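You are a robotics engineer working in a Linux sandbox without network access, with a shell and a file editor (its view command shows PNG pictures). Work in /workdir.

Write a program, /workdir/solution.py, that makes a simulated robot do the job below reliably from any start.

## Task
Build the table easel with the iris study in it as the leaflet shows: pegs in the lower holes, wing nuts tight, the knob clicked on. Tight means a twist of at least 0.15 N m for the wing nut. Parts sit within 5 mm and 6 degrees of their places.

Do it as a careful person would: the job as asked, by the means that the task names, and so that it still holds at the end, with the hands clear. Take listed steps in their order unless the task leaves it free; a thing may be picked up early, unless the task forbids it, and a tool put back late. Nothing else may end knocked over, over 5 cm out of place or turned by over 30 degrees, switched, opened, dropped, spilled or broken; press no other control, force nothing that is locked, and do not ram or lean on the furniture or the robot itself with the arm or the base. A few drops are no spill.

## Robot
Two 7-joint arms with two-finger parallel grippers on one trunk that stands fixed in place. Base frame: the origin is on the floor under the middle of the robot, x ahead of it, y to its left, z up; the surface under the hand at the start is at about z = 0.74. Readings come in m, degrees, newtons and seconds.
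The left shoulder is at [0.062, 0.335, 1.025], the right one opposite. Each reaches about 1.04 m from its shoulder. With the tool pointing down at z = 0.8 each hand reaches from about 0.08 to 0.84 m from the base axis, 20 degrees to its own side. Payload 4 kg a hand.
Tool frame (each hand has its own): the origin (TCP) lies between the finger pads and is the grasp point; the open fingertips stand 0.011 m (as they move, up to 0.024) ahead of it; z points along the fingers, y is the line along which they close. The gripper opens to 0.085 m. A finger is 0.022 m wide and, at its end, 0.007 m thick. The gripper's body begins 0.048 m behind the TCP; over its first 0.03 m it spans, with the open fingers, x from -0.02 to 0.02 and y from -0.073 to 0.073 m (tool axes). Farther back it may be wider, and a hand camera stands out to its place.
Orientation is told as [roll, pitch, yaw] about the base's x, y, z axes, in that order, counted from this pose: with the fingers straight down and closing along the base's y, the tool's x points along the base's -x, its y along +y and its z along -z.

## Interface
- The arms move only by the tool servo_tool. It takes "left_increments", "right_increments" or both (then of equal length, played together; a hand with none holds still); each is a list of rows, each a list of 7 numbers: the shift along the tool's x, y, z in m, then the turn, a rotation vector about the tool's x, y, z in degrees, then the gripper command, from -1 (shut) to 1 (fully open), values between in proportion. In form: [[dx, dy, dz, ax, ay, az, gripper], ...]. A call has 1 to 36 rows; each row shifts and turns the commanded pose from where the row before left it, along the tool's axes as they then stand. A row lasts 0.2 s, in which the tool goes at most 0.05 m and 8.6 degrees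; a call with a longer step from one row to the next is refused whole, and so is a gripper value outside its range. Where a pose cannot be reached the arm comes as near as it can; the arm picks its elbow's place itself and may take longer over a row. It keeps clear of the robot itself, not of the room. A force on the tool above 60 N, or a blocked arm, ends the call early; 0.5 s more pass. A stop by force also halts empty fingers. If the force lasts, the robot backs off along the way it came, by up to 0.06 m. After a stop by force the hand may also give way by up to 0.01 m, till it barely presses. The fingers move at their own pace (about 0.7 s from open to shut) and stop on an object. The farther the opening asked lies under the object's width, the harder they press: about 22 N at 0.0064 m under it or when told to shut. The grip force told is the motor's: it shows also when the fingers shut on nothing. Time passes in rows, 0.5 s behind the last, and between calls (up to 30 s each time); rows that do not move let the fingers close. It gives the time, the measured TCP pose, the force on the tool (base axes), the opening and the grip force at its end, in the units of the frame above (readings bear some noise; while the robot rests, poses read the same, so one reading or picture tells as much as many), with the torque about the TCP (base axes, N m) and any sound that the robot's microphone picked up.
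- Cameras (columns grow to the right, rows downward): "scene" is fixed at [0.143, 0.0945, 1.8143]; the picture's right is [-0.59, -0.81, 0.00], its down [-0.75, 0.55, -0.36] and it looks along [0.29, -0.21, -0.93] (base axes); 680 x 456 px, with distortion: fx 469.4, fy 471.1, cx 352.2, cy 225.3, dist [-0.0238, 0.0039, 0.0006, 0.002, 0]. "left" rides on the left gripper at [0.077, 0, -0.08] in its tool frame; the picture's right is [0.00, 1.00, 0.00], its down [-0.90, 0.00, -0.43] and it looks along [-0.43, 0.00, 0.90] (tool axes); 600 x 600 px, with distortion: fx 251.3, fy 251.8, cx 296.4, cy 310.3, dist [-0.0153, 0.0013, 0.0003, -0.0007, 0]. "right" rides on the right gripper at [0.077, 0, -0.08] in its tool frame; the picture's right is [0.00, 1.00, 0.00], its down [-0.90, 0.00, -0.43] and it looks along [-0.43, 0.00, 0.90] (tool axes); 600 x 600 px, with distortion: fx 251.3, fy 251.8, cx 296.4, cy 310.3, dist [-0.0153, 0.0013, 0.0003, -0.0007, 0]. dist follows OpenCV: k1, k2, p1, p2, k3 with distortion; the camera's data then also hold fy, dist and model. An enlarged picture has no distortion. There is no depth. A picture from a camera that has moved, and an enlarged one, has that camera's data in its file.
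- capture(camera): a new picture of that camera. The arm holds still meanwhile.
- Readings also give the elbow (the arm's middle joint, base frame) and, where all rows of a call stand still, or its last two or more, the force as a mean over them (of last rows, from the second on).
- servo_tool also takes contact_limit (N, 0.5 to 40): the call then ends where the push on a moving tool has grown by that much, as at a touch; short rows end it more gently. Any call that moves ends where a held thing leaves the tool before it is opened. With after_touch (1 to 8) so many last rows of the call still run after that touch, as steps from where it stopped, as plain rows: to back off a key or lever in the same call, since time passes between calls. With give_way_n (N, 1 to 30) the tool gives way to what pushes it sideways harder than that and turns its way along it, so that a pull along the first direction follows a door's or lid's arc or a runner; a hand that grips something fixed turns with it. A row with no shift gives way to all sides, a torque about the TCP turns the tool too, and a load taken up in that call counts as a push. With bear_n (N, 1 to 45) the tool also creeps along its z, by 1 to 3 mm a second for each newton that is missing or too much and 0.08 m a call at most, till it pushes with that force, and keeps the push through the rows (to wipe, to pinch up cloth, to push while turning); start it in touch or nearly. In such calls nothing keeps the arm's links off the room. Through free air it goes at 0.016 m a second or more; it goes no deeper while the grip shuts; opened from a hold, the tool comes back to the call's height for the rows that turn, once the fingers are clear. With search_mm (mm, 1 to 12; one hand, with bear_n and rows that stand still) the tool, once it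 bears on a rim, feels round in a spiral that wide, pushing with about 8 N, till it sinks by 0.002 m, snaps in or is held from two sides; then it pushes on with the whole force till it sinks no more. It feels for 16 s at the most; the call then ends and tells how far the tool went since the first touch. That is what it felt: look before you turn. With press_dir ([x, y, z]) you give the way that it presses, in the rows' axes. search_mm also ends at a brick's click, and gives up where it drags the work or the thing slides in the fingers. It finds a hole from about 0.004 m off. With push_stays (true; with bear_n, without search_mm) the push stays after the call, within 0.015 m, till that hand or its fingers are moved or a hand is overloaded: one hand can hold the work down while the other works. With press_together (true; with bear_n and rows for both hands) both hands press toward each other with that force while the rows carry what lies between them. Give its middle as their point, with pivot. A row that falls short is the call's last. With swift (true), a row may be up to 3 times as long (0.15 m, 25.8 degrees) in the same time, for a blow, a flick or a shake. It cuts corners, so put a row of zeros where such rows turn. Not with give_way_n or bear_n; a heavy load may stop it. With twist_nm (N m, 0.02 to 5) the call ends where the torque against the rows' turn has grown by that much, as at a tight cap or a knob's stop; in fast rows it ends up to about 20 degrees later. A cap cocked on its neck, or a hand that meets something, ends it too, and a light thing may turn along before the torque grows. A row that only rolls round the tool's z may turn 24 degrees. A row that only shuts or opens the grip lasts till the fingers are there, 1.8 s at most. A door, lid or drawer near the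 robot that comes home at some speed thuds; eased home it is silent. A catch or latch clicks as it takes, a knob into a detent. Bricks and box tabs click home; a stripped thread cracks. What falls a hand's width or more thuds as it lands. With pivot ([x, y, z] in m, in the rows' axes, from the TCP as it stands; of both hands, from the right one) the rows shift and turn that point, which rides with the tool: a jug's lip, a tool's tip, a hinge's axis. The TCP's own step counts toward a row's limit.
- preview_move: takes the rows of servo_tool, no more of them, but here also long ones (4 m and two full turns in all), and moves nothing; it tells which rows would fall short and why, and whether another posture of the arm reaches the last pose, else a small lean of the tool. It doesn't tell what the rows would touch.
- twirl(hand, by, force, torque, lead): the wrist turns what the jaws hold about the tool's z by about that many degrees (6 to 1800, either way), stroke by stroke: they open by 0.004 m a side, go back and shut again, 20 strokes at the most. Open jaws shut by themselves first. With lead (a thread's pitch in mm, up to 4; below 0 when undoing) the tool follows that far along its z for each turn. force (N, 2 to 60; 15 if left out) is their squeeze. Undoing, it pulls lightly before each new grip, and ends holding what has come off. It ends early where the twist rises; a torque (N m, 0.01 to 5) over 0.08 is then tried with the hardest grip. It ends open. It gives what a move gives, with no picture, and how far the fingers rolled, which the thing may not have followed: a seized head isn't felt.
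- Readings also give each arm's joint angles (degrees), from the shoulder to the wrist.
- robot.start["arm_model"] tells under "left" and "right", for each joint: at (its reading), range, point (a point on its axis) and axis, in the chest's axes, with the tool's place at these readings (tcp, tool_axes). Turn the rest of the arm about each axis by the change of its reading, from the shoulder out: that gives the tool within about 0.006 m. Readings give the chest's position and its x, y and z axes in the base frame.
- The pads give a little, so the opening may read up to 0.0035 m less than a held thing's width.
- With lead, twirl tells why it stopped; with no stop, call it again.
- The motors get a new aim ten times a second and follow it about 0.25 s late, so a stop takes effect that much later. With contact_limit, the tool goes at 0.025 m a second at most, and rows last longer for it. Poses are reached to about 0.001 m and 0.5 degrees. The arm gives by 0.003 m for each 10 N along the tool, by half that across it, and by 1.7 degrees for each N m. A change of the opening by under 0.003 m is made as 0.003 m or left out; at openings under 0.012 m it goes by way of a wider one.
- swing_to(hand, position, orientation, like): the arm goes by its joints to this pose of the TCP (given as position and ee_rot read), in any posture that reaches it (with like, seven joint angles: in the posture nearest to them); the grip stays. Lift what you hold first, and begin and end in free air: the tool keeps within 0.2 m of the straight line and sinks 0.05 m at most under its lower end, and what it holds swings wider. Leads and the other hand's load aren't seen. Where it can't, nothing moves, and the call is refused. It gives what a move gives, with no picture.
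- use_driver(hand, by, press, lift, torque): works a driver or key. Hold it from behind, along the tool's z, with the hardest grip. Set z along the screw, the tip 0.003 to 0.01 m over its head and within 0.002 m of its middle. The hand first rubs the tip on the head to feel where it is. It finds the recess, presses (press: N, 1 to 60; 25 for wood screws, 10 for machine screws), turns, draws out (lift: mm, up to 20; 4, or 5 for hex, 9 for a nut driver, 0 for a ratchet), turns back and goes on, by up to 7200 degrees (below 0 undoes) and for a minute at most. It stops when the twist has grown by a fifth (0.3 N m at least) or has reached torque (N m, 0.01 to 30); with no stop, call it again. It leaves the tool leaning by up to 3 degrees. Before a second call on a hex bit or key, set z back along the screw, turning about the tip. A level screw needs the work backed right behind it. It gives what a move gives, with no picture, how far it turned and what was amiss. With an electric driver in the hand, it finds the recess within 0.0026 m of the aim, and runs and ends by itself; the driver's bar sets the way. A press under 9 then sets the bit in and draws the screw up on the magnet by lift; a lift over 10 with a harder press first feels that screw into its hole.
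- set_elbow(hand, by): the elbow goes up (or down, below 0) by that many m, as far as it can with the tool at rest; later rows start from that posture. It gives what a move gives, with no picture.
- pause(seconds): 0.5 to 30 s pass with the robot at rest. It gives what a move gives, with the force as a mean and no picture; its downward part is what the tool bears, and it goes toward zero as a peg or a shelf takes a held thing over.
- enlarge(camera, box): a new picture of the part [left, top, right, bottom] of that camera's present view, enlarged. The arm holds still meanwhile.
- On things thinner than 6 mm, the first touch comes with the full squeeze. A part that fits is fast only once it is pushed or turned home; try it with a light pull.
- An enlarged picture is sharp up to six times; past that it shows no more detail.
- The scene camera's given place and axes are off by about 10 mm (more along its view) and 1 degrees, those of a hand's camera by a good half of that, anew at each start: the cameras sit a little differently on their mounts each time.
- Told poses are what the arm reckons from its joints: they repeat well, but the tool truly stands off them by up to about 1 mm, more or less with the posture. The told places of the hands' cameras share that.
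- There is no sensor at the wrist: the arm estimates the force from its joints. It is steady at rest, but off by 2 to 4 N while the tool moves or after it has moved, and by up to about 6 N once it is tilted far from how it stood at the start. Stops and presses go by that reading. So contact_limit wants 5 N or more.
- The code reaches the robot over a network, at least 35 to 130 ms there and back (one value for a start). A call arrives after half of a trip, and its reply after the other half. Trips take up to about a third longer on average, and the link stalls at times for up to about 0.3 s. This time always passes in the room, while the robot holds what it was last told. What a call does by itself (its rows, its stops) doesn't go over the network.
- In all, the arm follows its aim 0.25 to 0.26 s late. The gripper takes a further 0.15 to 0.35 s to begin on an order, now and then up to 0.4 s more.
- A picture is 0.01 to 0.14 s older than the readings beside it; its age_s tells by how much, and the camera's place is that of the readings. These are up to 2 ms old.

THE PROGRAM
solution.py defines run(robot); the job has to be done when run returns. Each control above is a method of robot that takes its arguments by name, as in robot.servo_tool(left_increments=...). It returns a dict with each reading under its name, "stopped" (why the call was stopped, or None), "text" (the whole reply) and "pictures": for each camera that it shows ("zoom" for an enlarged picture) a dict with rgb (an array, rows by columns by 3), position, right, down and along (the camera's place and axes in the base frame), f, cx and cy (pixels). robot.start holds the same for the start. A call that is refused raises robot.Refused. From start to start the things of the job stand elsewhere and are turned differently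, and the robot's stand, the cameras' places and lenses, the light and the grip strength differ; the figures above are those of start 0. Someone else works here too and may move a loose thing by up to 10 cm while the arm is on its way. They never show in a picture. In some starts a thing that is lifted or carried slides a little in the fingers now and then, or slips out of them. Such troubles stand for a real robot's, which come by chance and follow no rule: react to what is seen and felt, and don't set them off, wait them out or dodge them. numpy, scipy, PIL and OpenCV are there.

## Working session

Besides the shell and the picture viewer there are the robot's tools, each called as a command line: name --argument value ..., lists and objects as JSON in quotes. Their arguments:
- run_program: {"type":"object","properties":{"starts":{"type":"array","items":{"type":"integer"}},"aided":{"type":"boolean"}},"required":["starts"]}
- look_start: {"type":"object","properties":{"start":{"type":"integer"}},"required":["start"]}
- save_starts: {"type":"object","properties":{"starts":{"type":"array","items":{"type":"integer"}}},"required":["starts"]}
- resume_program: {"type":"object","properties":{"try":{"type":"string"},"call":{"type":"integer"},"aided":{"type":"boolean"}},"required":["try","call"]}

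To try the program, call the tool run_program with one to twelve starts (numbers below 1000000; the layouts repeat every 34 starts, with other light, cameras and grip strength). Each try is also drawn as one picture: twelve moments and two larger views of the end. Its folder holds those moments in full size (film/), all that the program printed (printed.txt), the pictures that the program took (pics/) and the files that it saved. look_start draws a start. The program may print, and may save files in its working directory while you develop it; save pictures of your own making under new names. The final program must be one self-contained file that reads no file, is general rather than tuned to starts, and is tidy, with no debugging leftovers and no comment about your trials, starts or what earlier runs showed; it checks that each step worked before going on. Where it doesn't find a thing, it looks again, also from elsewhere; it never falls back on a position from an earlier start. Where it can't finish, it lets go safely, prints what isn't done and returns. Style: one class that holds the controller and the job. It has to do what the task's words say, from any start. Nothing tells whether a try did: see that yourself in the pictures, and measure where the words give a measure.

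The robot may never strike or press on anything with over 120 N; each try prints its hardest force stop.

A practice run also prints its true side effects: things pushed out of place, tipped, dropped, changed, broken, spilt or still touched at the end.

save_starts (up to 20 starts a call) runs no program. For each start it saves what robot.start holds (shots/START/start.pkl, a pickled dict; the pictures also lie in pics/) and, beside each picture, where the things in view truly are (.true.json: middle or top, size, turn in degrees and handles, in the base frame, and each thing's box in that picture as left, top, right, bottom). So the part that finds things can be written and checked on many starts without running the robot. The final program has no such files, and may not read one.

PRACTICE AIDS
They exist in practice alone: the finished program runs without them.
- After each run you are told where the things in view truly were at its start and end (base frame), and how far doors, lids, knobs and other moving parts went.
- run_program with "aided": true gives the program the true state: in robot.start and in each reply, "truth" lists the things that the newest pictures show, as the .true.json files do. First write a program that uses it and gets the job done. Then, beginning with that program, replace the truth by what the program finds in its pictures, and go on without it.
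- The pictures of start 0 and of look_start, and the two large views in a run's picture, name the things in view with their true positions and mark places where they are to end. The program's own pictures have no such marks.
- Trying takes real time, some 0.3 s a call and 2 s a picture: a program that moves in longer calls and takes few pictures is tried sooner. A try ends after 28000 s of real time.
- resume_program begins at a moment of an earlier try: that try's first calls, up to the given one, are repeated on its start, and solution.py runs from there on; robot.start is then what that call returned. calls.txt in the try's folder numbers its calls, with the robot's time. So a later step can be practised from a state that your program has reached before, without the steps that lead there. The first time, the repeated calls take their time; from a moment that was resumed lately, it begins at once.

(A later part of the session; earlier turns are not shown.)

```bash
cd /workdir; cat src/r_survey.py; cat src/d_parts.py
```

```text
    # ------------------------------------------------------------ surveying the room

    def resting_place(self, hand):
        """A pose and posture beside the trunk in which the arm hides little of the table from the scene camera."""
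        side, choices = np.sign(hand.arm.shoulder[1]), []
        watched = apply(inverse(self.scene.pose), plane_grid(self.middle, 0.45, 0.03))
        for angle in (15, 40, 65, 90):
            place = hand.arm.shoulder + apply(turn('z', side * angle), (0.33, 0, 0.09))
            poses = np.array([pose_from_reading(place, (0, 0, side * (angle + yaw))) for yaw in (-30, 10, 50, 90)])
            joints = postures(hand.arm, poses)
            cost = strain(hand.arm, joints) + np.abs(np.nan_to_num(joints) - self.joints(hand)).max(2) / 300
            for i, k in zip(*np.unravel_index(np.argsort(cost, None)[:4], cost.shape)):
                if np.isfinite(cost[i, k]):
                    mask = silhouette(self.scene, as_blockers(self.arm_boxes(hand, joints[i, k]), 0.0))
                    hides = np.nanmean(look_up(self.scene, mask, watched))
                    choices.append(Record(pose=poses[i], joints=joints[i, k],
                                          cost=cost[i, k] + 12 * hides + abs(angle - 30) / 150))
        return min(choices, key=lambda choice: choice.cost)

    def park(self, hand):
        if apart(self.tool(hand), hand.rest.pose)[0] > 0.02:
            self.travel(hand, hand.rest.pose, hand.rest.joints)

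    def bring(self, hand, pose, joints):
        """Takes a hand to a pose over the table, with the other one out of the way."""
        self.park(self.other(hand))
        self.travel(hand, pose, joints)

    def read_room(self, view):
        """Finds the table's edges and the leaflet in a view; tells whether they showed well."""
        corner, lengths = table_corner(view, self.middle, np.arange(-60, 91))
        spots = plane_grid(self.middle, 0.7, 0.01).reshape(-1, 3)
        local = apply(inverse(corner), spots)
        yaws = heading(corner[:3, 0]) - 90 + np.arange(-36, 37, 2.0)
        paper = tone_map(view, 'paper')
        board, score = best_places(view, (paper - np.nanpercentile(paper, 30)) / 0.25, board_outline(),
                                   spots[(local[:, 0] > 0.25) & (local[:, 1] < -0.1)], yaws, 1)[0]
        depth = apply(inverse(corner), board[:3, 3])[0] + 0.19
        self.table = Record(pose=corner, depth=depth)
        self.fixtures['leaflet'] = np.concatenate([placed(block(440, (-8, 30), (-10, 310))[None], board @ BOARD_LEAN)[0],
                                                   placed(block(440, (60, 260), (0, 100))[None], board)[0]])
        self.fixtures['wall'] = placed(block((0, 500), 3000, (-700, 1500))[None], corner @ shift(depth))[0]
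        return min(lengths[0] / 0.25, lengths[1] / 0.1, score / 0.5) > 0.88 ** (self.spent[0] - 1)

    def stuff(self, view, tone, without=None):
        """The map of a view that shows where there is such stuff, with the things that are known blanked out."""
        if tone not in view.maps:
            view.maps[tone] = foreground(view, tone, as_blockers(self.fixtures['leaflet'], -0.005), self.height)
        covered = silhouette(view, as_blockers(self.fixtures.get('rack', ()), -0.002))
        for part in self.parts:
            if part is not without and part.pose is not None:
                if view.maps.get(id(part), [None])[0] is not part.pose:
                    view.maps[id(part)] = part.pose, silhouette(view, [(part.sort.form.solids, part.pose, -0.001)])
                covered |= view.maps[id(part)][1]
        return np.where(covered, np.nan, view.maps[tone])

    def cues(self, view, sort, pose, without=None):
        """What a part in this pose can be told by in a view: each is a map of the view and the probes to try on it."""
        cues = [(self.stuff(view, sort.tone, without), outline_of(sort, pose))]
        return cues + [(violet(view), blossom_outline(pose))] if sort is KINDS['study'] else cues

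    def guesses(self, view, name, any_way):
        """Yields the poses in which the outline of a kind of part shows on the table in a view."""
        sort, points = KINDS[name], plane_grid(self.middle, 0.75, 0.003)
        for rest in sort.rests if any_way else sort.rests[:1]:
            rest = moved(rest, RACK_FLOOR * UP) if name == 'study' and rest[2, 2] > 0.9 else rest
            for pattern, (stuff, outline) in enumerate(self.cues(view, sort, rest)):
                tops = apply(inverse(view.pose), points + outline.points[:, :2, 2].max() * UP)
                spots = points[ndimage.binary_dilation(look_up(view, stuff, tops) > 0.4, iterations=4)]
                spots = spots[self.within(spots) > 0]
                pace = np.clip(np.degrees(0.007 / np.ptp(outline.points[..., :2], axis=(0, 1)).max()), 2, 15)
                yaws = np.arange(0, 360 if sort.small or pattern else 180, pace)
                for place, score in best_places(view, stuff, outline, spots, yaws, 6) if len(spots) else ():
                    if score > 0.35:
                        yield place @ rest
                        yield flipped(sort, place @ rest)

    def rated(self, name, pose, views, sag=0.0, without=None):
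        """A part fitted to the views from this pose on, with a mark up to 1 for how well it shows in the best two."""
        sort = KINDS[name]
        guess = Record(name=name, sort=sort, pose=pose)
        spread = (3, 3, sag, 0, 0, min(0.4 / np.ptp(sort.form.bounds, axis=1).max(), 12))
        rolls, propped = bool(name == 'nut' and abs(pose[2, 2]) < 0.2), is_propped(sort, pose)
        groups = [([guess], shift(*self.centre(guess)), spread)] + [([guess], pose, (0, 0, 0, 0, 0, 15))] * rolls
        if propped:
            groups = [([guess], pose @ shift(*sort.form.middle), (3, 3, 3, *0.2 / levers(sort.form)))]
        result = self.adjust(views, groups, 0.005, without=without)
        guess.pose, marks = result.poses[id(guess)], []
        for view, (count, share) in zip(views, result.support):
            cues = [stands_out(view, *cue) for cue in self.cues(view, sort, guess.pose, without)]
            contrast, sight = max(cues, key=np.prod)
            if count > 8 and sight > 0.45:
                marks.append(0.6 * share + 0.4 * contrast - 0.3 * max(0.8 - sight, 0))
        guess.mark, guess.sighted = float(np.mean(sorted(marks)[-2:] or [0])), bool(marks)
        guess.share, guess.score = result.share, result.score
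        guess.rolled = rolls and abs(guess.pose[2, 0]) > 0.15
        guess.pose = unrolled(guess.pose, pose) if rolls else guess.pose
        sight = self.centre(guess) - views[0].pose[:3, 3]
        guess.pose = moved(guess.pose, sight * (pose[2, 3] - guess.pose[2, 3]) / sight[2] * (not propped))
        return guess

    def likeliest(self, part, views, sag=0.0):
        """Of the ways in which a part may lie within its outline, the one that the views bear out best."""
        first = self.rated(part.name, part.pose, views, sag, part)
        for offset in np.array([(1, 0, 0), (0, 1, 0), (-1, 0, 0), (0, -1, 0)]) * 0.004 if first.share < 0.8 else ():
            other = self.rated(part.name, moved(part.pose, offset), views, sag, part)
            first = other if other.score > first.score + 2 + 0.1 * abs(first.score) else first
        guesses = [first] + [self.rated(part.name, pose, views, sag, part) for pose in lookalikes(part.sort, first.pose)[1:]]
        for guess in guesses:
            if part.name == 'study':
                guess.score = 10 * sum(painted(view, guess.pose) for view in views)
            elif part.name == 'upright':
                guess.score += 20 * sum(bored(view, guess.pose) for view in views)
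            elif guess.pose[2, :3] @ part.sort.rests[0][2, :3] < -0.9:
                guess.score -= 0.2 * abs(guess.score)
            guess.expected = guess is first
        return max(guesses, key=lambda guess: guess.score + guess.expected * (3 + 0.1 * abs(guess.score)))

    def detect(self, view, views, least, any_way=False, sag=0.0):
        """Looks in a view for the parts that are missing, the large ones first, and takes those that the views bear out."""
        for small in (False, True):
            names = {part.name for part in self.missing() if part.sort.small == small}
            found = [self.rated(name, pose, [view], sag) for name in sorted(names) for pose in self.guesses(view, name, any_way)]
            found = [self.rated(guess.name, guess.pose, views, sag) for guess in found if guess.mark > least - 0.12]
            for guess, (name, place) in itertools.product(found, self.mirages):
                guess.mark -= 0.1 * (guess.name == name and np.linalg.norm(self.centre(guess) - place) < 0.008)
            for guess in sorted(found, key=lambda guess: -guess.mark):
                part = next((part for part in self.missing() if part.name == guess.name), None)
                hull = placed(guess.sort.form.hull, guess.pose)
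                met = [each for each in self.parts
                       if each.pose is not None and clearance(hull, hull_at(each.sort, each.pose))[0] < -0.003]
                if (part and guess.mark > least and clearance(hull, self.fixtures['leaflet'])[0] > -0.003
                        and all(any_way and each.sort.small > small and self.number(each) >= self.done for each in met)):
                    for each in met:
                        self.lose(each)
                    part.pose, part.last, part.rolled = guess.pose, None, guess.rolled
                    part.pose = self.likeliest(part, views, sag).pose
                    if part.name == 'study' and part.pose[2, 2] > 0.9:
                        self.fixtures['rack'] = placed(RACK[None], part.pose)[0]

    def find_room(self):
        """Looks till the table's edges and the leaflet show well, and returns the view that shows them."""
        for hand in (None, None, *self.hands):
            spot = hand and self.viewpoint([hand], self.middle, 0.5, (20, 40), self.obstacles(), slant_cost)
            if spot:
                self.bring(hand, spot.pose, spot.joints)
            view = self.picture(hand)
            if self.read_room(view):
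                return view
        raise Trouble('the table and the leaflet cannot be made out')

    def sight_in(self, overview, tiles, views):
        """Finds the parts and how the cameras sit on their mounts, each from the other, till the views agree."""
        for view in views:
            if sum(not part.sort.small for part in self.loose()) < 4:
                self.detect(view, [view], 0.7, sag=8)
        for _ in range(3):
            if sum(not part.sort.small for part in self.loose()) < 3:
                break
            self.calibrate(views + tiles, True)
            for part in self.loose():
                self.lose(part)
            self.fixtures.pop('rack', None)
            overview.pose = overview.told @ (overview.hand.mount if overview.hand else self.scene_mount)
            self.read_room(overview)
            for least, view in itertools.product((0.75, 0.65), tiles + views):
                self.detect(view, views + tiles, least)
            if self.calibrate(views + tiles, False) > 0.82 * 0.97 ** (self.spent[0] - 1):
                return
        self.scene_mount = np.eye(4)
        for hand in self.hands:
            hand.mount = np.eye(4)
        for part in self.loose():
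            self.lose(part)
        raise Trouble('the views of the parts do not agree')

    def survey(self):
        """Finds the table, the leaflet and the parts, and how the cameras sit on their mounts."""
        self.fixtures['unseen'] = placed(block((250, 1500), 3000, (0, 940))[None], np.eye(4))[0]
        for hand in self.hands:
            hand.rest = self.resting_place(hand)
        for hand in self.hands:
            self.park(hand)
        overview = self.find_room()
        self.fixtures['unseen'] = placed(block((250, 1500), 3000, (0, 880))[None], np.eye(4))[0]
        tiles = [self.picture(None, apply(self.table.pose @ shift(0.22, y), corners(block(480, 420, (0, 50)))))
                 for y in (-0.17, -0.42, -0.67)]
        views = []
        for hand in self.hands:
            out = (self.middle - hand.arm.shoulder) * (1, 1, 0)
            point = self.middle - unit(out) * max(np.linalg.norm(out) - 0.58, 0)
            views += self.look_around([hand], point, 0.33, ((0, 20), (0, 20), (40,)))
        self.sight_in(overview, tiles, views)
        self.search()
        del self.fixtures['unseen']

    def outlooks(self, near):
        """Yields views from one place after another, first of the table round a point and then of all the rest."""
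        for hand in self.hands:
            if apart(self.tool(hand), hand.rest.pose)[0] > 0.02:
                yield self.picture(hand)
        for hand in self.hands:
            self.park(hand)
        yield self.picture(None, near + corners(block(400, 400, (0, 50))))
        yield from self.look_around(self.hands, near, 0.3, ((0, 20), (20, 40)))
        points = apply(self.table.pose, [(x, y, 0) for x in (0.12, 0.36) for y in np.arange(-0.12, -1.0, -0.22)])
        points = sorted(points, key=lambda point: np.linalg.norm(point - near))
        for hand in self.hands:
            self.park(hand)
        for point in points:
            yield self.picture(None, point + corners(block(340, 340, (0, 50))))
        for point in points:
            yield from self.look_around(self.hands, point, 0.3)

    def climb(self, part, pose, views, tries=0):
        """A missing part's best fit to the views from this pose on, and from so many poses round it."""
        form = part.sort.form
        best = self.rated(part.name, self.likeliest(Record(name=part.name, sort=part.sort, pose=pose), views).pose, views)
        for start in range(tries):
            if best.share < 0.85:
                jolt = about(form.middle, nudge(self.random.normal(0, 0.004, 6) / (1, 1, 1, *levers(form))))
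                guess = self.rated(part.name, (pose if start % 3 else best.pose) @ jolt, views)
                best = max(best, guess, key=lambda guess: guess.score)
        return best

    def find_propped(self, part, views):
        """Finds a large part that may lie on others or lean against them: near its pose, or by stuff that is unexplained."""
        sort, poses, part.pose = part.sort, [part.pose], None
        stuffs = [np.where(self.within(on_plane(view, np.indices(view.size).T, self.height)) > 0.004,
                           self.stuff(view, sort.tone), np.nan) for view in views]
        poses += [covering(sort.form, views, stuffs, self.height, self.random) for _ in range(3)]
        guesses = [self.climb(part, pose, views, tries) for pose, tries in zip(poses, (120, 20, 20, 20)) if pose is not None]
        if guesses:
            pose = max(guesses, key=lambda guess: guess.score).pose
            propped, flat = (self.climb(part, each, views) for each in (pose, laid_flat(sort, pose, self.height)))
< truncated lines 237-261 >
...     for part in parts:
            guess = self.rated(part.name, part.pose, [view], without=part)
            if guess.sighted and guess.mark < least:
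                self.lose(part)
            elif view.hand and (guess.mark > 0.65 or not guess.sighted and guess.share > 0.7):
                part.pose = guess.pose
        gone = next((part for part in parts if part.pose is None), None)
        if gone:
            raise Trouble(f'the {gone.name} is not where it was')

    def look_over(self, hand, part):
        """Measures a lying part and its neighbours from close by; tells whether it lies the way it was thought to."""
        view = self.picture(hand, apply(part.pose, corners(part.sort.form.bounds + (-0.025, 0.025))))
        near = [each for each in self.loose() if each is not part and each.name != 'study'
                and clearance(hull_at(each.sort, each.pose)[None], hull_at(part.sort, part.pose))[0] < 0.04]
        guess = self.likeliest(part, [view])
        if (guess.mark if guess.sighted else guess.share) < 0.5:
            self.disbelieve(part)
            raise Trouble(f'the {part.name} is not where it was')
        expected, part.pose, part.rolled = guess.expected and guess.rolled <= part.rolled, guess.pose, guess.rolled
        self.verify(view, near, 0.35)
        return expected

    def glance(self):
        """Makes sure with the scene camera that nobody has moved a loose part."""
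        parts = self.loose()
        points = np.concatenate([apply(part.pose, corners(part.sort.form.bounds)) for part in parts])
        self.verify(self.picture(None, points), parts, 0.3)


# ---------------------------------------------------------------- the parts

def pair(make):
    """What make gives for the left and for the right side, in one list."""
    return [thing for side in (-1, 1) for thing in make(side)]


def bores(radius, height):
    return pair(lambda s: ring((70 * s, 0, 0), 2, radius, -1, True) + ring((70 * s, 0, height), 2, radius, 1, True))


def slot(floor=-1):
    return block(25, 11, (floor, 60))


def kind(form, tone, rests, grips, turns=1, heavy=False):
    """A kind of part.

    rests names the axes that may point up as it lies loose, the usual one first. grips lists the
    closing axis and the block between the pads, with 'round' where they touch it along a line only.
    Turned about its z by a turns-th of a circle, it is the same.
    """
    ups = {'z': np.eye(4), '-z': turn('x', 180), 'y': turn('x', 90), '-y': turn('x', -90),
           'x': turn('y', -90), '-x': turn('y', 90)}
    lying = []
    for name in rests.split():
        outline = apply(ups[name], corners(form.bounds))
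        lying.append(shift(*-outline.mean(0)[:2], -outline[:, 2].min()) @ ups[name])
    return Record(form=form, tone=tone, rests=lying, layings=[(rest, np.eye(4)) for rest in lying], grips=grips,
                  heavy=heavy, grasps=None,
                  small=np.ptp(form.bounds, axis=1).max() < 0.04,
                  alike=np.array([turn('z', 360 * i / turns) for i in range(turns)]))


WING = [(6.5, 1.65), (11.9, 4.1), (16.8, 12.9), (15.9, 17.8), (11.3, 17.8), (6.2, 10.1)]
KINDS = {
    'sole': kind(shape([block(210, 50, (0, 28))],
                       [slot(8)] + pair(lambda s: [block((70 * s - 15.5, 70 * s + 15.5), 60, (12, 40))])),
                 'dark', 'z -z y', [('y', block(100, 50, (0, 28))), ('z', block(100, 50, (0, 28)))], 2, heavy=True),
    'foot': kind(shape([block(30, (-85, 75), (0, 20)), block(30, 72, (0, 52))],
                       [block(40, 51, (-1, 12)), block(19, 19, (-1, 60))], [(0, -66, 20, 32.5, 4)],
                       ring((0, -66, 33.5), 2, 3.3, 1) + ring((0, -66, 20), 2, 4, 1, convex=False), fillet=0.6),
                 'light', 'z x -x -z', [('x', block(30, 72, (12, 52))), ('y', block(30, 72, (20, 52)))]),
    'upright': kind(shape([block(18, 18, (0, 178))], [], [(0, 0, 178, 201, 3)],
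                          pair(lambda s: ring((0, 9 * s, 58), 1, 4.4, s, True) + ring((0, 9 * s, 86), 1, 4.4, s, True))
                          + ring((0, 0, 201), 2, 2, 1), fillet=0.3),
                    'light', '-y x', [('x', block(18, 18, (0, 178))), ('y', block(18, 18, (0, 178)))], 2),
    'peg': kind(shape(rods=[(0, 0, 0, 19, 7), (0, 0, -16, 0, 4)], extra=[block(4, 4, (-17, 20))],
                      lines=ring((0, 0, 0), 2, 7, -1) + ring((0, 0, 20), 2, 6, 1) + ring((0, 0, -17), 2, 3, -1)),
                'dark', 'y -z', [('x', block(14, 14, (0, 19)), 'round')], 12),
    'trough': kind(shape([block(176, 34, (0, 16))], [block(116, 24, (5, 30))], lines=bores(4.6, 16), fillet=0.3),
                   'light', 'z -z y', [('y', block(176, 34, (0, 16))), ('z', block(176, 34, (0, 16)))], 2),
    'ledge': kind(shape([block(190, (-40, 18), (0, 16))], [slot(), block(108, (-28, -14.4), (5, 30))]
                        + pair(lambda s: [block((70 * s - 9.5, 70 * s + 9.5), 19, 60)]), fillet=0.3),
                  'light', 'z -z y -y', [('y', block(190, (-40, 18), (0, 16))), ('z', block(190, (-40, 18), (0, 16)))]),
    'rail': kind(shape([block(176, 28.5, (0, 12))], [slot()], lines=bores(3.87, 12), fillet=0.3),
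                 'light', 'z y', [('y', block(176, 28.5, (0, 12))), ('z', block(176, 28.5, (0, 12)))], 2),
    'nut': kind(shape(rods=[(0, 0, 0, 9.15, 6.5)],
                      extra=pair(lambda s: [block(sorted((6.5 * s, 12.8 * s)), 2.5, (3, 12)),
                                            block(sorted((10.2 * s, 16.9 * s)), 2.5, (9, 17.8))]),
                      lines=ring((0, 0, 0), 2, 6.5, -1) + ring((0, 0, 9.15), 2, 6.5, 1)
                      + pair(lambda s: plate([(s * x, z) for x, z in WING][::s], 2.5))),
                'brass', 'y z', [], 2),
    'mast': kind(shape([block(24, 10, (0, 248))], [], [(0, 0, 248, 257, 3)], ring((0, 0, 257), 2, 2.5, 1), fillet=0.7),
                 'light', 'x y', [('y', block(24, 10, (0, 248))), ('x', block(24, 10, (0, 248)))], 2),
    'study': kind(shape([block(100, 12, (0, 147))], fillet=0.3),
                  'paper', 'z -y y x -x', [('y', block(100, 12, (121, 147)))]),
    'clamp': kind(shape([block(52, (-35, 12), (0, 18))], [block(25.5, 11.5, 60), block(60, (-28.6, -13.5), (-1, 5))],
                        fillet=0.7),
                  'light', 'z -z y -y x -x', [('x', block(52, (-35, 12), (0, 18))), ('y', block(52, (-35, 12), (0, 18))),
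                                              ('z', block(52, (-35, 12), (0, 18)))]),
    'knob': kind(shape(rods=[(0, 0, 0, 13, 11)], extra=[block(8, 8, (0, 16))],
                       lines=ring((0, 0, 0), 2, 11, -1), contours=ring((0, 0, 13), 2, 11, 1)),
                 'dark', 'z -z y', [('x', block(22, 22, (0, 13)), 'round')], 12),
}
FINGER_ROOM = 0.007
WEAK = 3.5

# Let go on its side, a wing nut may tip onto its wings. From a lean it rights itself on its base.
NUT_PITCH = 31
KINDS['nut'].rests.append(KINDS['nut'].rests[0] @ about((0, -0.0065, 0.00915), turn('x', NUT_PITCH)))
KINDS['nut'].layings = [(KINDS['nut'].rests[1], about((0, -0.0065 * side, 0), turn('x', 32 * side)))
                        for side in (0, 1, -1)] + KINDS['nut'].layings[:1]

# A round part that stands on its wrong end is let go at a lean, so that it falls on its side.
KINDS['peg'].layings.append((KINDS['peg'].rests[0], about((0, -0.007, 0.019), turn('x', 30))))
KINDS['knob'].layings.append((KINDS['knob'].rests[2], about((0, -0.011, 0.013), turn('x', 18))))


def block_pinches(sort):
    """Yields the pinches of a part's grips: the pose of the fingertips' middle, the width and the cost."""
    for name, box, *touch in sort.grips:
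        closing = 'xyz'.index(name)
        short, long = sorted({0, 1, 2} - {closing}, key=lambda a: box[a, 1] - box[a, 0])
        if touch:
            short, long = 1 - closing, 2
        size = box[:, 1] - box[:, 0]
        spots = np.tile(box.mean(1), (int(size[long] / 0.002) + 1, 1 if touch else int(size[short] / 0.002) + 1, 1))
        spots[..., long] += np.linspace(-0.48, 0.48, spots.shape[0])[:, None] * size[long]
        spots[..., short] += 0 if touch else np.linspace(-0.45, 0.45, spots.shape[1]) * size[short]
        spots = spots.reshape(-1, 3)
        full = min(len(spots), 11 if touch else 110)
        pace, brim = np.clip(size[long] / 8, 0.0015, 0.012), 0.003 if touch else 1e-9
        for angle in np.radians(np.arange(0, 360, 15)):
            z = np.cos(angle) * np.eye(3)[long] + np.sin(angle) * np.eye(3)[short]
            rotation = np.stack([np.cross(np.eye(3)[closing], z), np.eye(3)[closing], z], 1)
            depths = [np.sign(z[short]) * (size[short] / 2 - spare - 0.011 * abs(z[long]))
                      for spare in (0.0022, 0.006, 0.013, 0.022)] if abs(z[short]) > 0.01 else [0.0]
            for depth, along in itertools.product(depths, np.arange(-size[long] / 2 - 0.006, size[long] / 2 + 0.01, pace)):
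                tip = box.mean(1) + depth * np.eye(3)[short] + along * np.eye(3)[long]
                seen = (spots - tip) @ rotation
                held = np.clip(np.min([0.011 - np.abs(seen[:, 0]), -seen[:, 2], seen[:, 2] + 0.034], 0) / brim, 0, 1)
                if held.sum() >= (3.5 if touch else 0.45 * min(full, 60)):
                    lever = np.linalg.norm(np.delete(held @ spots / held.sum() - sort.form.middle, closing))
                    yield (frame(rotation, tip), size[closing],
                           2 * (1 - min(held.sum() / full, 1)) + (lever / (0.012 if sort.heavy else 0.09)) ** 2)


def corner_pinches(mouth, gap):
    """Yields the leaning pinches that dip a corner of the pads into a gap, with its mouth's y along the closing."""
    for lean in np.radians([30, 45, 60, -30, -45, -60]):
        depth = min((gap - 0.0032) * abs(np.sin(2 * lean)) / 2, 0.0058)
        yield (mouth @ shift(-depth / np.tan(2 * lean), 0, -depth) @ turn('y', -np.degrees(lean))
               @ shift(0.011 * np.sign(lean)) @ frame(FINGERS_DOWN))


def wall_pinches(x, y, z, gap, width):
    """Yields the pinches, lengthwise, from a gap in a part's top; they serve where a plain one is out of reach."""
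    for side in (-1, 1):
        for pinch in corner_pinches(shift(side * x * MM, y * MM, z * MM) @ turn('z', 90), gap * MM):
            yield pinch, width * MM, WEAK


def nut_pinches():
    """Yields the pinches of a wing nut: its boss from above or by its faces, and its wing tips."""
    yield frame(FINGERS_DOWN, (0, 0, 0.0027)), 0.013, 0.0
    for side in (0, 180):
        tips = turn('z', side) @ frame([[0, 1, 0], [0, 0, -1], [-1, 0, 0]], (0, 0, 0.0135))
        for (pitch, depth), lean in itertools.product(((0, 0.0056), (NUT_PITCH, 0.0024)), range(-45, 46, 15)):
            margin = depth / (np.cos(np.radians(lean)) + abs(np.sin(np.radians(lean))))
            yield (tips @ turn('y', lean - pitch) @ shift(np.sign(lean) * (0.011 - margin), 0, margin), 0.034,
                   1.2 + (lean / 35) ** 2 if pitch else abs(lean) / 15)
        for pinch in corner_pinches(turn('z', side) @ shift(0, 0.00125, 0.0046) @ turn('x', -90), 0.0118):
            yield pinch, 0.0092, WEAK


def grasps_of(sort):
    """All the ways to pinch a kind of part: tool poses in its frame, widths, the hand's boxes and costs."""
    if sort.grasps is not None:
        return sort.grasps
    special = {'nut': nut_pinches(), 'ledge': wall_pinches(74.5, -21.2, 16, 13.6, 41),
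               'sole': wall_pinches(33.5, 0, 28, 11, 42)}
    pinches = [*block_pinches(sort), *(pinch for name in special if KINDS[name] is sort for pinch in special[name])]
    found = [(pinch @ shift(0, 0, -fingertip(width)) @ turn('z', flip), width, cost)
             for pinch, width, cost in pinches for flip in (0, 180)]
    tools, widths, costs = map(np.array, zip(*found))
    boxes = np.array([hand_boxes(w, FINGER_ROOM) for w in np.unique(widths)])[np.unique(widths, return_inverse=True)[1]]
    fine = (costs < 4) & (clearance(placed(boxes, tools), placed(sort.form.body, np.eye(4))[0], 0.001) > -0.0003)
    fine = np.nonzero(fine)[0][np.argsort(costs[fine], kind='stable')]
    copies = sort.alike[:max(len(sort.alike) // 2, 1)]
    index = np.repeat(fine, len(copies))
    sort.grasps = Record(tool=(copies @ tools[fine, None]).reshape(-1, 4, 4), width=widths[index],
                         boxes=boxes[index], cost=costs[index])
    return sort.grasps


def step(name, seat, mates, leads, sights=(), stands=np.eye(4), slack=5.0):
    """A step of the leaflet, in the sole's frame and in mm.

    mates are the earlier steps whose parts take this one, each with the point where it enters. leads
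    are the offsets that the part passes, counted back from its seat; sights its points that have to be seen.
    Within the slack of its seat, nothing is left that the part could catch on.
    """
    return Record(name=name, seat=shift(*np.array(seat) * MM) @ stands, leads=np.array(leads) * MM, slack=slack * MM,
                  mates=[(number, np.array(point) * MM) for number, point in mates], sights=np.array(sights) * MM,
                  mouth=np.mean([point for _, point in mates] or [seat], 0) * MM)


SIDES = ((0, -70), (1, 70))
LEAFLET = (
    [step('sole', (0, 0, 0), [], [(0, 0, 70)])]
    + [step('foot', (x, 0, 0), [(0, (x, 0, 28))], [(0, 0, 22), (0, 0, 50)]) for _, x in SIDES]
    + [step('upright', (x, 0, 12), [(1 + i, (x, 0, 52))], [(0, 0, 46), (0, 0, 66)], [(0, 0, 0), (0, 0, -20)])
       for i, x in SIDES]
    + [step('peg', (x, -9, 70), [(3 + i, (x, -9, 70))], [(0, -23, 0), (0, -45, 0)], [(0, 0, -25)], turn('x', 90), 2.5)
       for i, x in SIDES]
    + [step('trough', (0, -66, 20), [(1 + i, (x, -66, 33)) for i, x in SIDES], [(0, 0, 19), (0, -15, 45)]),
       step('ledge', (0, 0, 77), [(3 + i, (x, 0, 190)) for i, x in SIDES], [(0, 0, 142), (0, 0, 162)]),
       step('rail', (0, 0, 190), [(3 + i, (x, 0, 213)) for i, x in SIDES], [(0, 0, 29), (0, 0, 49)])]
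    + [step('nut', (x, 0, 207.8), [(3 + i, (x, 0, 213))], [(0, 0, 12), (0, 0, 35)], slack=2.6) for i, x in SIDES]
    + [step('mast', (0, 0, 8), [(9, (0, 0, 202))], [(0, 0, 200), (0, 0, 220)], [(0, 0, 0), (0, 0, -20)]),
       step('study', (0, -21.2, 82), [(8, (x, -21.2, 93)) for x in (-50, 50)], [(0, 0, 17), (0, -40, 35)]),
       step('clamp', (0, 0, 224), [(12, (0, 0, 256))], [(0, 0, 47), (0, 0, 67)], slack=2.6),
       step('knob', (0, 0, 256), [(12, (0, 0, 265))], [(0, 0, 15), (0, 0, 35)])])
LEDGE, RAIL, STUDY = 8, 9, 13
PEGS = slice(5, 7)
PEG_CHECKS = (11, 12, 16)

# How far a part may be off its seat: along x, y and z in mm, and about them in degrees.
PLAY = {'sole': (1.5, 1.5, 0.8, 0.15, 0.15, 0.6), 'foot': (0.35, 0.35, 0.05, 0, 0, 0.5),
        'upright': (0.5, 0.5, 0.1, 0.4, 0.4, 1.5), 'peg': (1, 1, 1, 0, 0, 0), 'trough': (0.7, 0.7, 0.2, 0, 0, 0.4),
        'ledge': (1, 1, 0.5, 0.7, 0.4, 0.5), 'rail': (1.5, 1.5, 0.2, 0.3, 0.2, 0.6), 'nut': (1, 1, 0.5, 0, 0, 5),
        'mast': (0.5, 0.5, 0.1, 0.3, 0.3, 2), 'study': (3, 0.6, 0.5, 1, 0.3, 0.6), 'clamp': (1.5, 1.5, 1, 2, 1, 1.5),
        'knob': (1.5, 1.5, 1, 0, 0, 0)}
```

```bash
cd /workdir; sed -n 1,345p src/s_handle.py
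```

```text
    # ------------------------------------------------------------ taking parts and laying them down

    def pick(self, move):
        """Takes a part from the table and lifts it."""
        hand, part, opening = move.hand, move.part, min(move.width + FINGER_ROOM, WIDE_OPEN)
        self.park(self.other(hand))
        hand.opening = min(hand.opening, opening)
        planned = part.pose @ move.tool
        self.travel(hand, moved(planned, LIFT * UP), move.pick)
        if not self.look_over(hand, part):
            raise Trouble(f'the {part.name} lies otherwise than it seemed')
        self.glance()
        part.shunned.append((hand, move.tool))
        tool = part.pose @ move.tool
        way = [moved(tool, height * UP) for height in (0.05, 0.03, 0.015, 0.0)]
        gap = clearance(placed(hand_boxes(move.width, FINGER_ROOM), way), self.obstacles(part)).min()
        if gap < -0.0007 or track(hand.arm, self.joints(hand), way) is None:
            raise Trouble(f'the {part.name} has to be taken in another way')
        hand.opening, hand.escape = opening, [way[1], hand.aim]
        self.run_through(hand, [hand.aim, *straight(hand.aim, way[0], 0.02), *straight(way[0], way[1], 0.007)])
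        graze = GRAZE * is_by_wings(move)
        if self.push(hand, moved(tool, -graze * UP)) > 0.003 + graze:
            raise Trouble(f'the fingers met something on their way to the {part.name}')
        if not self.grip(move, Record(pose=part.pose, grasp=move.tool, joints=move.pick)):
            self.lose(part)
            raise Trouble(f'the {part.name} did not come between the fingers')
        way = [moved(hand.aim, height * UP) for height in (0.004, 0.01, LOW_LIFT, 0.045, LIFT)]
        onward = self.low_way(move, way[2]) if part.sort.small and not move.step else []
        self.run_through(hand, way[:3] if onward else way)
        hand.escape = []
        self.run_through(hand, onward, OUT_OF_REACH)

    def low_way(self, move, start):
        """The poses that take the held part low over the table to its spot, if that way is free."""
        hand, end = move.hand, move.goal @ move.tool
        way = straight(start, moved(end, LOW_LIFT * UP), 0.02)
        path = track(hand.arm, self.joints(hand), [start, *way, end, moved(end, LIFT * UP)])
        if path is None or strain(hand.arm, path).max() > strain(hand.arm, np.array([move.pick, move.place])).max() + 3:
            return []
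        fixed = np.concatenate([self.obstacles(move.part), self.arm_boxes(self.other(hand))])
        return way if self.is_free(hand, path[:-2], fixed, 0.008) else []

    def grip(self, move, origin):
        """Shuts the fingers on a part, which may be laid back at its origin; tells whether it has come between them."""
        hand, opening = move.hand, move.hand.opening
        for asked in (move.width - 0.005, 0.0) if is_by_wings(move) else (0.0,):
            self.set_jaws(hand, asked)
            if not -0.0035 < self.reading(hand, 'opening') - move.width < 0.002:
                self.set_jaws(hand, opening)
                return False
        slip = inverse(self.tool(hand)) @ move.part.pose @ move.tool
        hand.hold = nudge((slip[0, 3], 0, slip[2, 3], 0, rotation_vector(slip[:3, :3])[1], 0)) @ inverse(move.tool)
        hand.load, hand.width, hand.origin = move.part, move.width, origin
        return True

    def hand_over(self, move):
        """Lets one hand pick a part up and hold it out, and the other take it."""
        giver, hand, part = move.giving.hand, move.hand, move.part
        self.pick(move.giving)
        self.travel(giver, move.giving.goal @ move.giving.tool, move.giving.place)
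        if not self.check_hold(giver):
            raise Trouble(f'the {part.name} sits askew in the fingers')
        self.set_jaws(hand, move.width + 2 * FINGER_ROOM)
        self.travel(hand, part.pose @ move.tool @ shift(0, 0, -LIFT), move.pick)
        view = self.picture(hand, apply(part.pose, corners(part.sort.form.bounds)), 20)
        self.refit([view], [part], shift(*self.centre(part)), (1.5, 1.5, 1.5, 0.7, 0.7, 0.7), [], 0.004)
        tool, hand.escape = part.pose @ move.tool, [hand.aim]
        gap = clearance(placed(hand_boxes(hand.opening), tool), placed(hand_boxes(giver.width), giver.aim)[0])[0]
        if (gap < 0.002 or self.push(hand, tool) > 0.003
                or not self.grip(move, Record(pose=move.goal, grasp=move.tool, joints=move.place))):
            raise Trouble(f'the {part.name} cannot be handed over')
        hand.escape = []
        self.let_go(giver, -LIFT * giver.aim[:3, 2])

    def fit_hold(self, hand, views):
        """Finds how a part sits in the fingers, where it may have slid or tipped; the first view is that hand's own."""
        part, view = hand.load, views[0]
        part.pose = held = view.tool @ hand.hold
        pace = min(np.ptp(part.sort.form.bounds, axis=1).max() / 8, 0.008)
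        tip = 13 if part.name == 'nut' else 7 if part.sort.small else 4
        starts = [shift(*way * pace) for way in np.array([(1, 0, 0), (-1, 0, 0), (0, 0, 1), (0, 0, -1)])]
        starts += [turn('y', side * tip * times) for times in (1, 2, 0.25, 0.5)[:2 * len(views)] for side in (-1, 1)]
        pads = view.tool @ shift(0, 0, fingertip(hand.width) - 0.008)
        roll = 8 if part.name == 'nut' and hand.width > 0.02 else 0.4
        for _ in range(3):
            pivot = frame(pads[:3, :3], self.centre(part)) if part.sort.small else pads
            result = self.refit(views, [part], pivot, (3, 0.4, 3, roll, 4, roll), starts, 0.6 * pace)
            if result.count <= 8 or result.share > (0.55 if part.sort.small else 0.72):
                break
            starts = [shift(x * pace, 0, z * pace) @ turn('y', angle * 2 * tip) for x, z, angle in self.random.normal(size=(20, 3))]
        if result.count > 8 and result.share < 0.45:
            part.pose = held
            return False
        part.pose = unrolled(part.pose, held) if part.name == 'nut' else part.pose
        hand.hold = inverse(view.tool) @ part.pose
        return True

    def check_hold(self, hand, around=np.zeros((0, 3))):
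        """Measures anew how a part sits in the fingers; returns the view if it can be made out."""
        points = apply(self.tool(hand) @ hand.hold, corners(hand.load.sort.form.bounds))
        view = self.picture(hand, np.vstack([points, around]), 20)
        return view if self.fit_hold(hand, [view]) else None

    def let_go(self, hand, way_out):
        part, hand.load = hand.load, None
        part.pose, hand.escape = self.tool(hand) @ hand.hold, [moved(hand.aim, way_out)]
        self.set_jaws(hand, hand.width + FINGER_ROOM)
        self.run_through(hand, [moved(hand.aim, way_out * share) for share in (0.06, 0.15, 0.3, 0.5, 0.75, 1)])
        hand.escape = []

    def lay(self, hand, goal, grasp, joints, lean=np.eye(4)):
        """Sets the held part down on the table, where it rights itself from its lean."""
        part = hand.load
        distance, angle = apart(hand.aim, moved(goal @ grasp, LOW_LIFT * UP))
        if distance > 0.005 or angle > 3:
            self.bring(hand, moved(goal @ grasp, LIFT * UP), joints)
        tool = goal @ inverse(hand.hold) if self.check_hold(hand) else goal @ grasp
        if apart(tool, goal @ grasp)[1] > 15 or track(hand.arm, self.joints(hand), straight(hand.aim, tool)) is None:
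            tool = goal @ grasp
        spare = min(lowest(placed(hand_boxes(hand.width), tool))[0] - FLOOR_ROOM,
                    lowest(placed(part.sort.form.hull, tool @ hand.hold))[0] + 0.001) - self.height
        tool, hand.escape = moved(tool, -min(spare, 0.001) * UP), [hand.aim]
        above = moved(tool, np.clip(hand.aim[2, 3] - tool[2, 3], 0.02, 0.05) * UP)
        self.run_through(hand, straight(hand.aim, above) + straight(above, moved(tool, 0.02 * UP), 0.015))
        self.push(hand, tool)
        self.let_go(hand, LIFT * UP)
        drift = self.centre(part) - apply(goal, part.sort.form.middle)
        part.pose, part.layings = moved(goal @ inverse(lean), drift * (1, 1, 0)), part.layings + 1
        self.look_over(hand, part)

    def shove(self, move):
        """Pushes a part along the table; afterwards it has to be found anew."""
        hand, part, (above, start, end) = move.hand, move.part, move.way
        self.bring(hand, above, move.pick)
        planned = self.centre(part)
        self.look_over(hand, part)
        self.set_jaws(hand, 0.0)
        start, hand.escape = moved(start, self.centre(part) - planned), [above]
        part.shoves += 1
        if self.push(hand, start) > 0.003:
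            raise Trouble(f'the fingers met something on their way to the {part.name}')
        self.push(hand, end)
        back = moved(hand.aim, 0.01 * unit((start - end)[:3, 3]))
        way = [back, moved(back, 0.03 * UP), moved(start, 0.03 * UP), above]
        hand.escape = way[1:]
        self.run_through(hand, [back] + [pose for a, b in zip(way, way[1:]) for pose in straight(a, b, 0.02)])
        part.pose, hand.escape = move.goal, []
        self.set_jaws(hand, WIDE_OPEN)
        self.lose(part)

    # ------------------------------------------------------------ seating a part

    def level(self):
        """Draws the measured easel toward its true form, standing flat on the table."""
        flat = shift(*self.site[:2, 3], self.height) @ turn('z', heading(self.site[:3, 0]))
        for part, step in zip(self.built(), LEAFLET):
            local = inverse(self.site) @ part.pose
            part.pose = flat @ (local if part.name == 'nut' else between(step.seat, local, 0.5))
        self.site, self.cover = flat, None

    def target(self, step):
        """The easel's frame as the parts that take a step's part tell it."""
        frames = [self.parts[number].pose @ inverse(LEAFLET[number].seat) for number, _ in step.mates]
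        if len(frames) == 1:
            return frames[0]
        points = [apply(each, point) for each, (_, point) in zip(frames, step.mates)]
        return shift(*np.mean(points, 0)) @ turn('z', heading(points[1] - points[0])) @ shift(*-step.mouth)

    def before_seat(self, move, offset):
        """The tool's pose with the held part at an offset from its seat."""
        return self.target(move.step) @ shift(*offset) @ move.step.seat @ move.turn @ inverse(move.hand.hold)

    def entries(self, step):
        """Points round the places where a step's part enters the easel."""
        return np.concatenate([apply(self.site, point + corners(block(60, 60, 60))) for _, point in step.mates])

    def easel_groups(self):
        return [(self.built(), self.site, PLAY['sole'])] + [
            ([part], part.pose @ shift(0, 0, 0.02 * (part.name in ('upright', 'mast'))), PLAY[part.name])
            for part in self.built()[1:]]

    def side_views(self, move):
        """A view of a part's way into its seat from the other hand, if that keeps watch."""
        points = apply(self.site, move.step.mouth + corners(block(170, 60, 260)))
        return [self.picture(move.watch, points, 0)] if move.watch else []

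    def measure(self, move, unrest=0.15, shove=0.0):
        """Measures the held part and the easel together, adding to what the last pictures told.

        Meanwhile the parts may have used that share of their play, and the easel may have been shoved so far.
        """
        hand, part = move.hand, move.part
        points = apply(self.tool(hand) @ hand.hold, corners(part.sort.form.bounds))
        tall = np.ptp(points[:, 2]) > 0.1
        view = self.picture(hand, np.vstack([self.entries(move.step), points[:0] if tall else points]))
        part.pose, views = view.tool @ hand.hold, [view, *self.side_views(move)]
        if shove:
            lever = np.sign(move.step.seat[0, 3]) * 0.185
            starts = [turn('z', np.degrees(way / lever)) for way in np.linspace(shove, 0, 3, endpoint=False)]
            self.refit([view], self.built(), self.site @ shift(-0.62 * lever), (1, 1, 0, 0, 0, 0.4), starts, 0.002)
        if move.watch:
            for each, eye in self.adjust(views, self.easel_groups(), 0.005).eyes:
                each.pose = eye
            self.fit_hold(hand, views)
        groups = [([part], view.tool, (1.5, 0.4, 1.5, 0.4, 2, 0.4))] + self.easel_groups()
        if self.cover is not None:
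            groups = [(members, pivot, np.multiply(spread, unrest if k else 0.4))
                      for k, (members, pivot, spread) in enumerate(groups)]
        result = self.adjust(views, groups, 0.003, self.cover)
        count, share = result.seen[id(part)]
        if count > (60 if tall else 25) and share < (0.45 if part.sort.small else 0.68) and not move.watch:
            if not self.fit_hold(hand, views):
                raise Trouble(f'the {part.name} sits askew in the fingers')
            result = self.adjust(views, groups, 0.003, self.cover)
        self.accept(result)
        self.cover, hand.hold = result.cover, inverse(view.tool) @ part.pose
        return result

    def post_watch(self, move):
        """Brings the other hand to where its camera shows how the held part leans in the fingers; None if it can't."""
        hand, watch, point = move.hand, self.other(move.hand), apply(self.site, move.step.mouth)
        seated = self.before_seat(move, (0, 0, 0))
        path = track(hand.arm, self.joints(hand), straight(hand.aim, seated) + straight(seated, moved(seated, move.exit)))
        if path is None:
            return None
        swept = np.concatenate([self.arm_boxes(hand, joints) for joints in path])
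        fixed = np.concatenate([self.obstacles(), swept])

        def drawback(tools):
            eyes = (tools @ watch.camera)[:, :3, 3]
            facing = np.abs(unit(eyes - point) @ hand.aim[:3, 1])
            lines = np.array([[shift(*dot) for dot in np.linspace(point, eye, 8)] for eye in eyes])
            dots = placed(np.zeros((1, 3, 2)), lines).reshape(len(eyes), -1, 5, 3)
            seen = clearance(dots, self.arm_boxes(hand)) > 0.015
            return np.where(seen & (facing > 0.45), 8 * (1 - facing), np.inf)

        spots = [self.viewpoint([watch], point, far, (40, 55, 70, 85), fixed, drawback) for far in (0.22, 0.29, 0.37)]
        for spot in sorted(filter(None, spots), key=lambda spot: spot.cost):
            try:
                self.travel(watch, spot.pose, spot.joints)
            except Trouble as trouble:
                print(f'A look is left out: {trouble}.')
                continue
            self.set_jaws(watch, WIDE_OPEN)
            if clearance(self.arm_boxes(watch)[None], swept)[0] > 0.01:
                return watch
        self.park(watch)
        return None

    def across(self, step):
        """The two directions across a part's way into its seat, and the direction out of it."""
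        out = self.site[:3, :3] @ unit(step.leads[0])
        return np.array([self.site[:3, 0], np.cross(out, self.site[:3, 0])]), out

    def insight(self, move, tool):
        """For each part that takes the held one, how much a picture from this pose would tell of its place."""
        hand, step = move.hand, move.step
        view = Record(**{**vars(hand.lens), 'pose': tool @ hand.camera @ hand.mount,
                         'blockers': [(hand_boxes(hand.width)[:9], tool, 0.0),
                                      (move.part.sort.form.solids, tool @ hand.hold, -0.001)]})
        tables = []
        for number, point in step.mates:
            mate = self.parts[number]
            others = [(part.sort.form.solids, part.pose, -0.0004) for part in self.built() if part is not mate]
            samples = edge_samples(view, mate.sort.form, mate.pose, others, 3)
            points = apply(mate.pose, samples.points)
            near = np.linalg.norm(points - apply(self.site, point), axis=1) < 0.045
            rows = np.array([((project(view, points + MM * side) - samples.uv) * samples.normal).sum(1)[near]
                             for side in self.across(step)[0]])
            tables.append(rows @ rows.T)
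        return np.array(tables)

    def peek(self, move):
        """Where the held part hides the places it has to enter, looks at them from beside."""
        hand, step = move.hand, move.step
        known = self.insight(move, hand.aim)

        def doubt(tables):
            return (1 / (1 + np.linalg.eigvalsh(tables))).sum()

        if np.linalg.eigvalsh(known).min() > 6:
            return
        outer = self.before_seat(move, step.leads[-1])
        self.run_through(hand, straight(hand.aim, outer, 0.015))
        fixed = np.concatenate([self.obstacles(move.part), self.arm_boxes(self.other(hand))])
        choices = []
        for x, y in itertools.product((-0.14, -0.07, 0, 0.07, 0.14), (-0.06, 0, 0.06)):
            pose = moved(outer, self.site[:3, :3] @ (x, y, 0))
            way = straight(outer, pose, 0.01)
            path = track(hand.arm, self.joints(hand), way[3::4] + way[-1:])
            boxes = np.concatenate([placed(hand_boxes(hand.width), way), placed(move.part.sort.form.hull, way @ hand.hold)], 1)
            if path is not None and path[:, 3].min() > 15 and clearance(boxes, fixed).min() > 0.01:
                choices.append((pose, self.insight(move, pose)))
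        for _ in range(2):
            pose, tables = min(choices, key=lambda choice: doubt(known + choice[1]), default=(outer, 0))
            if np.linalg.eigvalsh(known).min() > 6 or doubt(known + tables) > 0.7 * doubt(known):
                break
            self.run_through(hand, straight(hand.aim, outer, 0.03) + straight(outer, pose, 0.03))
            hand.escape, known = [outer], known + tables
            self.measure(move)
        self.run_through(hand, straight(hand.aim, self.before_seat(move, step.leads[-1]), 0.03))

    def approach(self, move):
        """Brings the held part before its seat, and measures both."""
        hand, step = move.hand, move.step
        lead = self.site[:3, :3] @ step.leads[-1]
        self.travel(hand, moved(move.goal @ move.tool, lead), move.place)
        self.level()
        view = self.check_hold(hand, self.entries(step))
        if view is None:
            raise Trouble(f'the {move.part.name} sits askew in the fingers')
        self.find_easel(view, self.site[:3, 3])
        self.level()
        way = [self.before_seat(move, offset) for offset in (*step.leads[::-1], (0, 0, 0))]
        if (clearance(placed(hand_boxes(hand.width), way), self.obstacles(move.part)).min() < -0.002
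                or track(hand.arm, self.joints(hand), straight(hand.aim, way[1]) + straight(*way[1:])) is None):
            raise Trouble(f'the {move.part.name} cannot be seated as it sits in the fingers')
        hand.escape = [way[0]]
        self.run_through(hand, straight(hand.aim, way[0], 0.01))
        move.watch = self.post_watch(move) if step.name in ('mast', 'study') else None
        if not move.watch:
            self.run_through(hand, straight(way[0], way[1], 0.01))
        self.measure(move)
        if not move.watch:
            self.peek(move)
        self.run_through(hand, straight(hand.aim, self.before_seat(move, step.leads[0]), 0.01))

    def off_entries(self, move):
        """How far the held part is from its seat, at each of the places where it enters."""
        entries = apply(self.target(move.step), [point for _, point in move.step.mates])
        return entries - apply(self.before_seat(move, (0, 0, 0)) @ inverse(self.tool(move.hand)), entries)

    def off_seat(self, move):
        """How far the held part is from its seat, where it has the longest way to go."""
        return max(self.off_entries(move), key=self.across(move.step)[1].dot)

    def drive(self, move, offset):
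        """Pushes the held part gently along its way, so far off its middle; returns where it caught, if it did.

        A peg that catches shoves the light easel along unfelt. So it goes in by stages, with a look after each.
        """
        hand, peg, out = move.hand, move.step.name == 'peg', self.across(move.step)[1]
        for stage in (0.012, 0.006, -0.0005) if peg else (-0.002,):
            self.push(hand, moved(self.before_seat(move, (0, 0, 0)), offset + stage * out))
```

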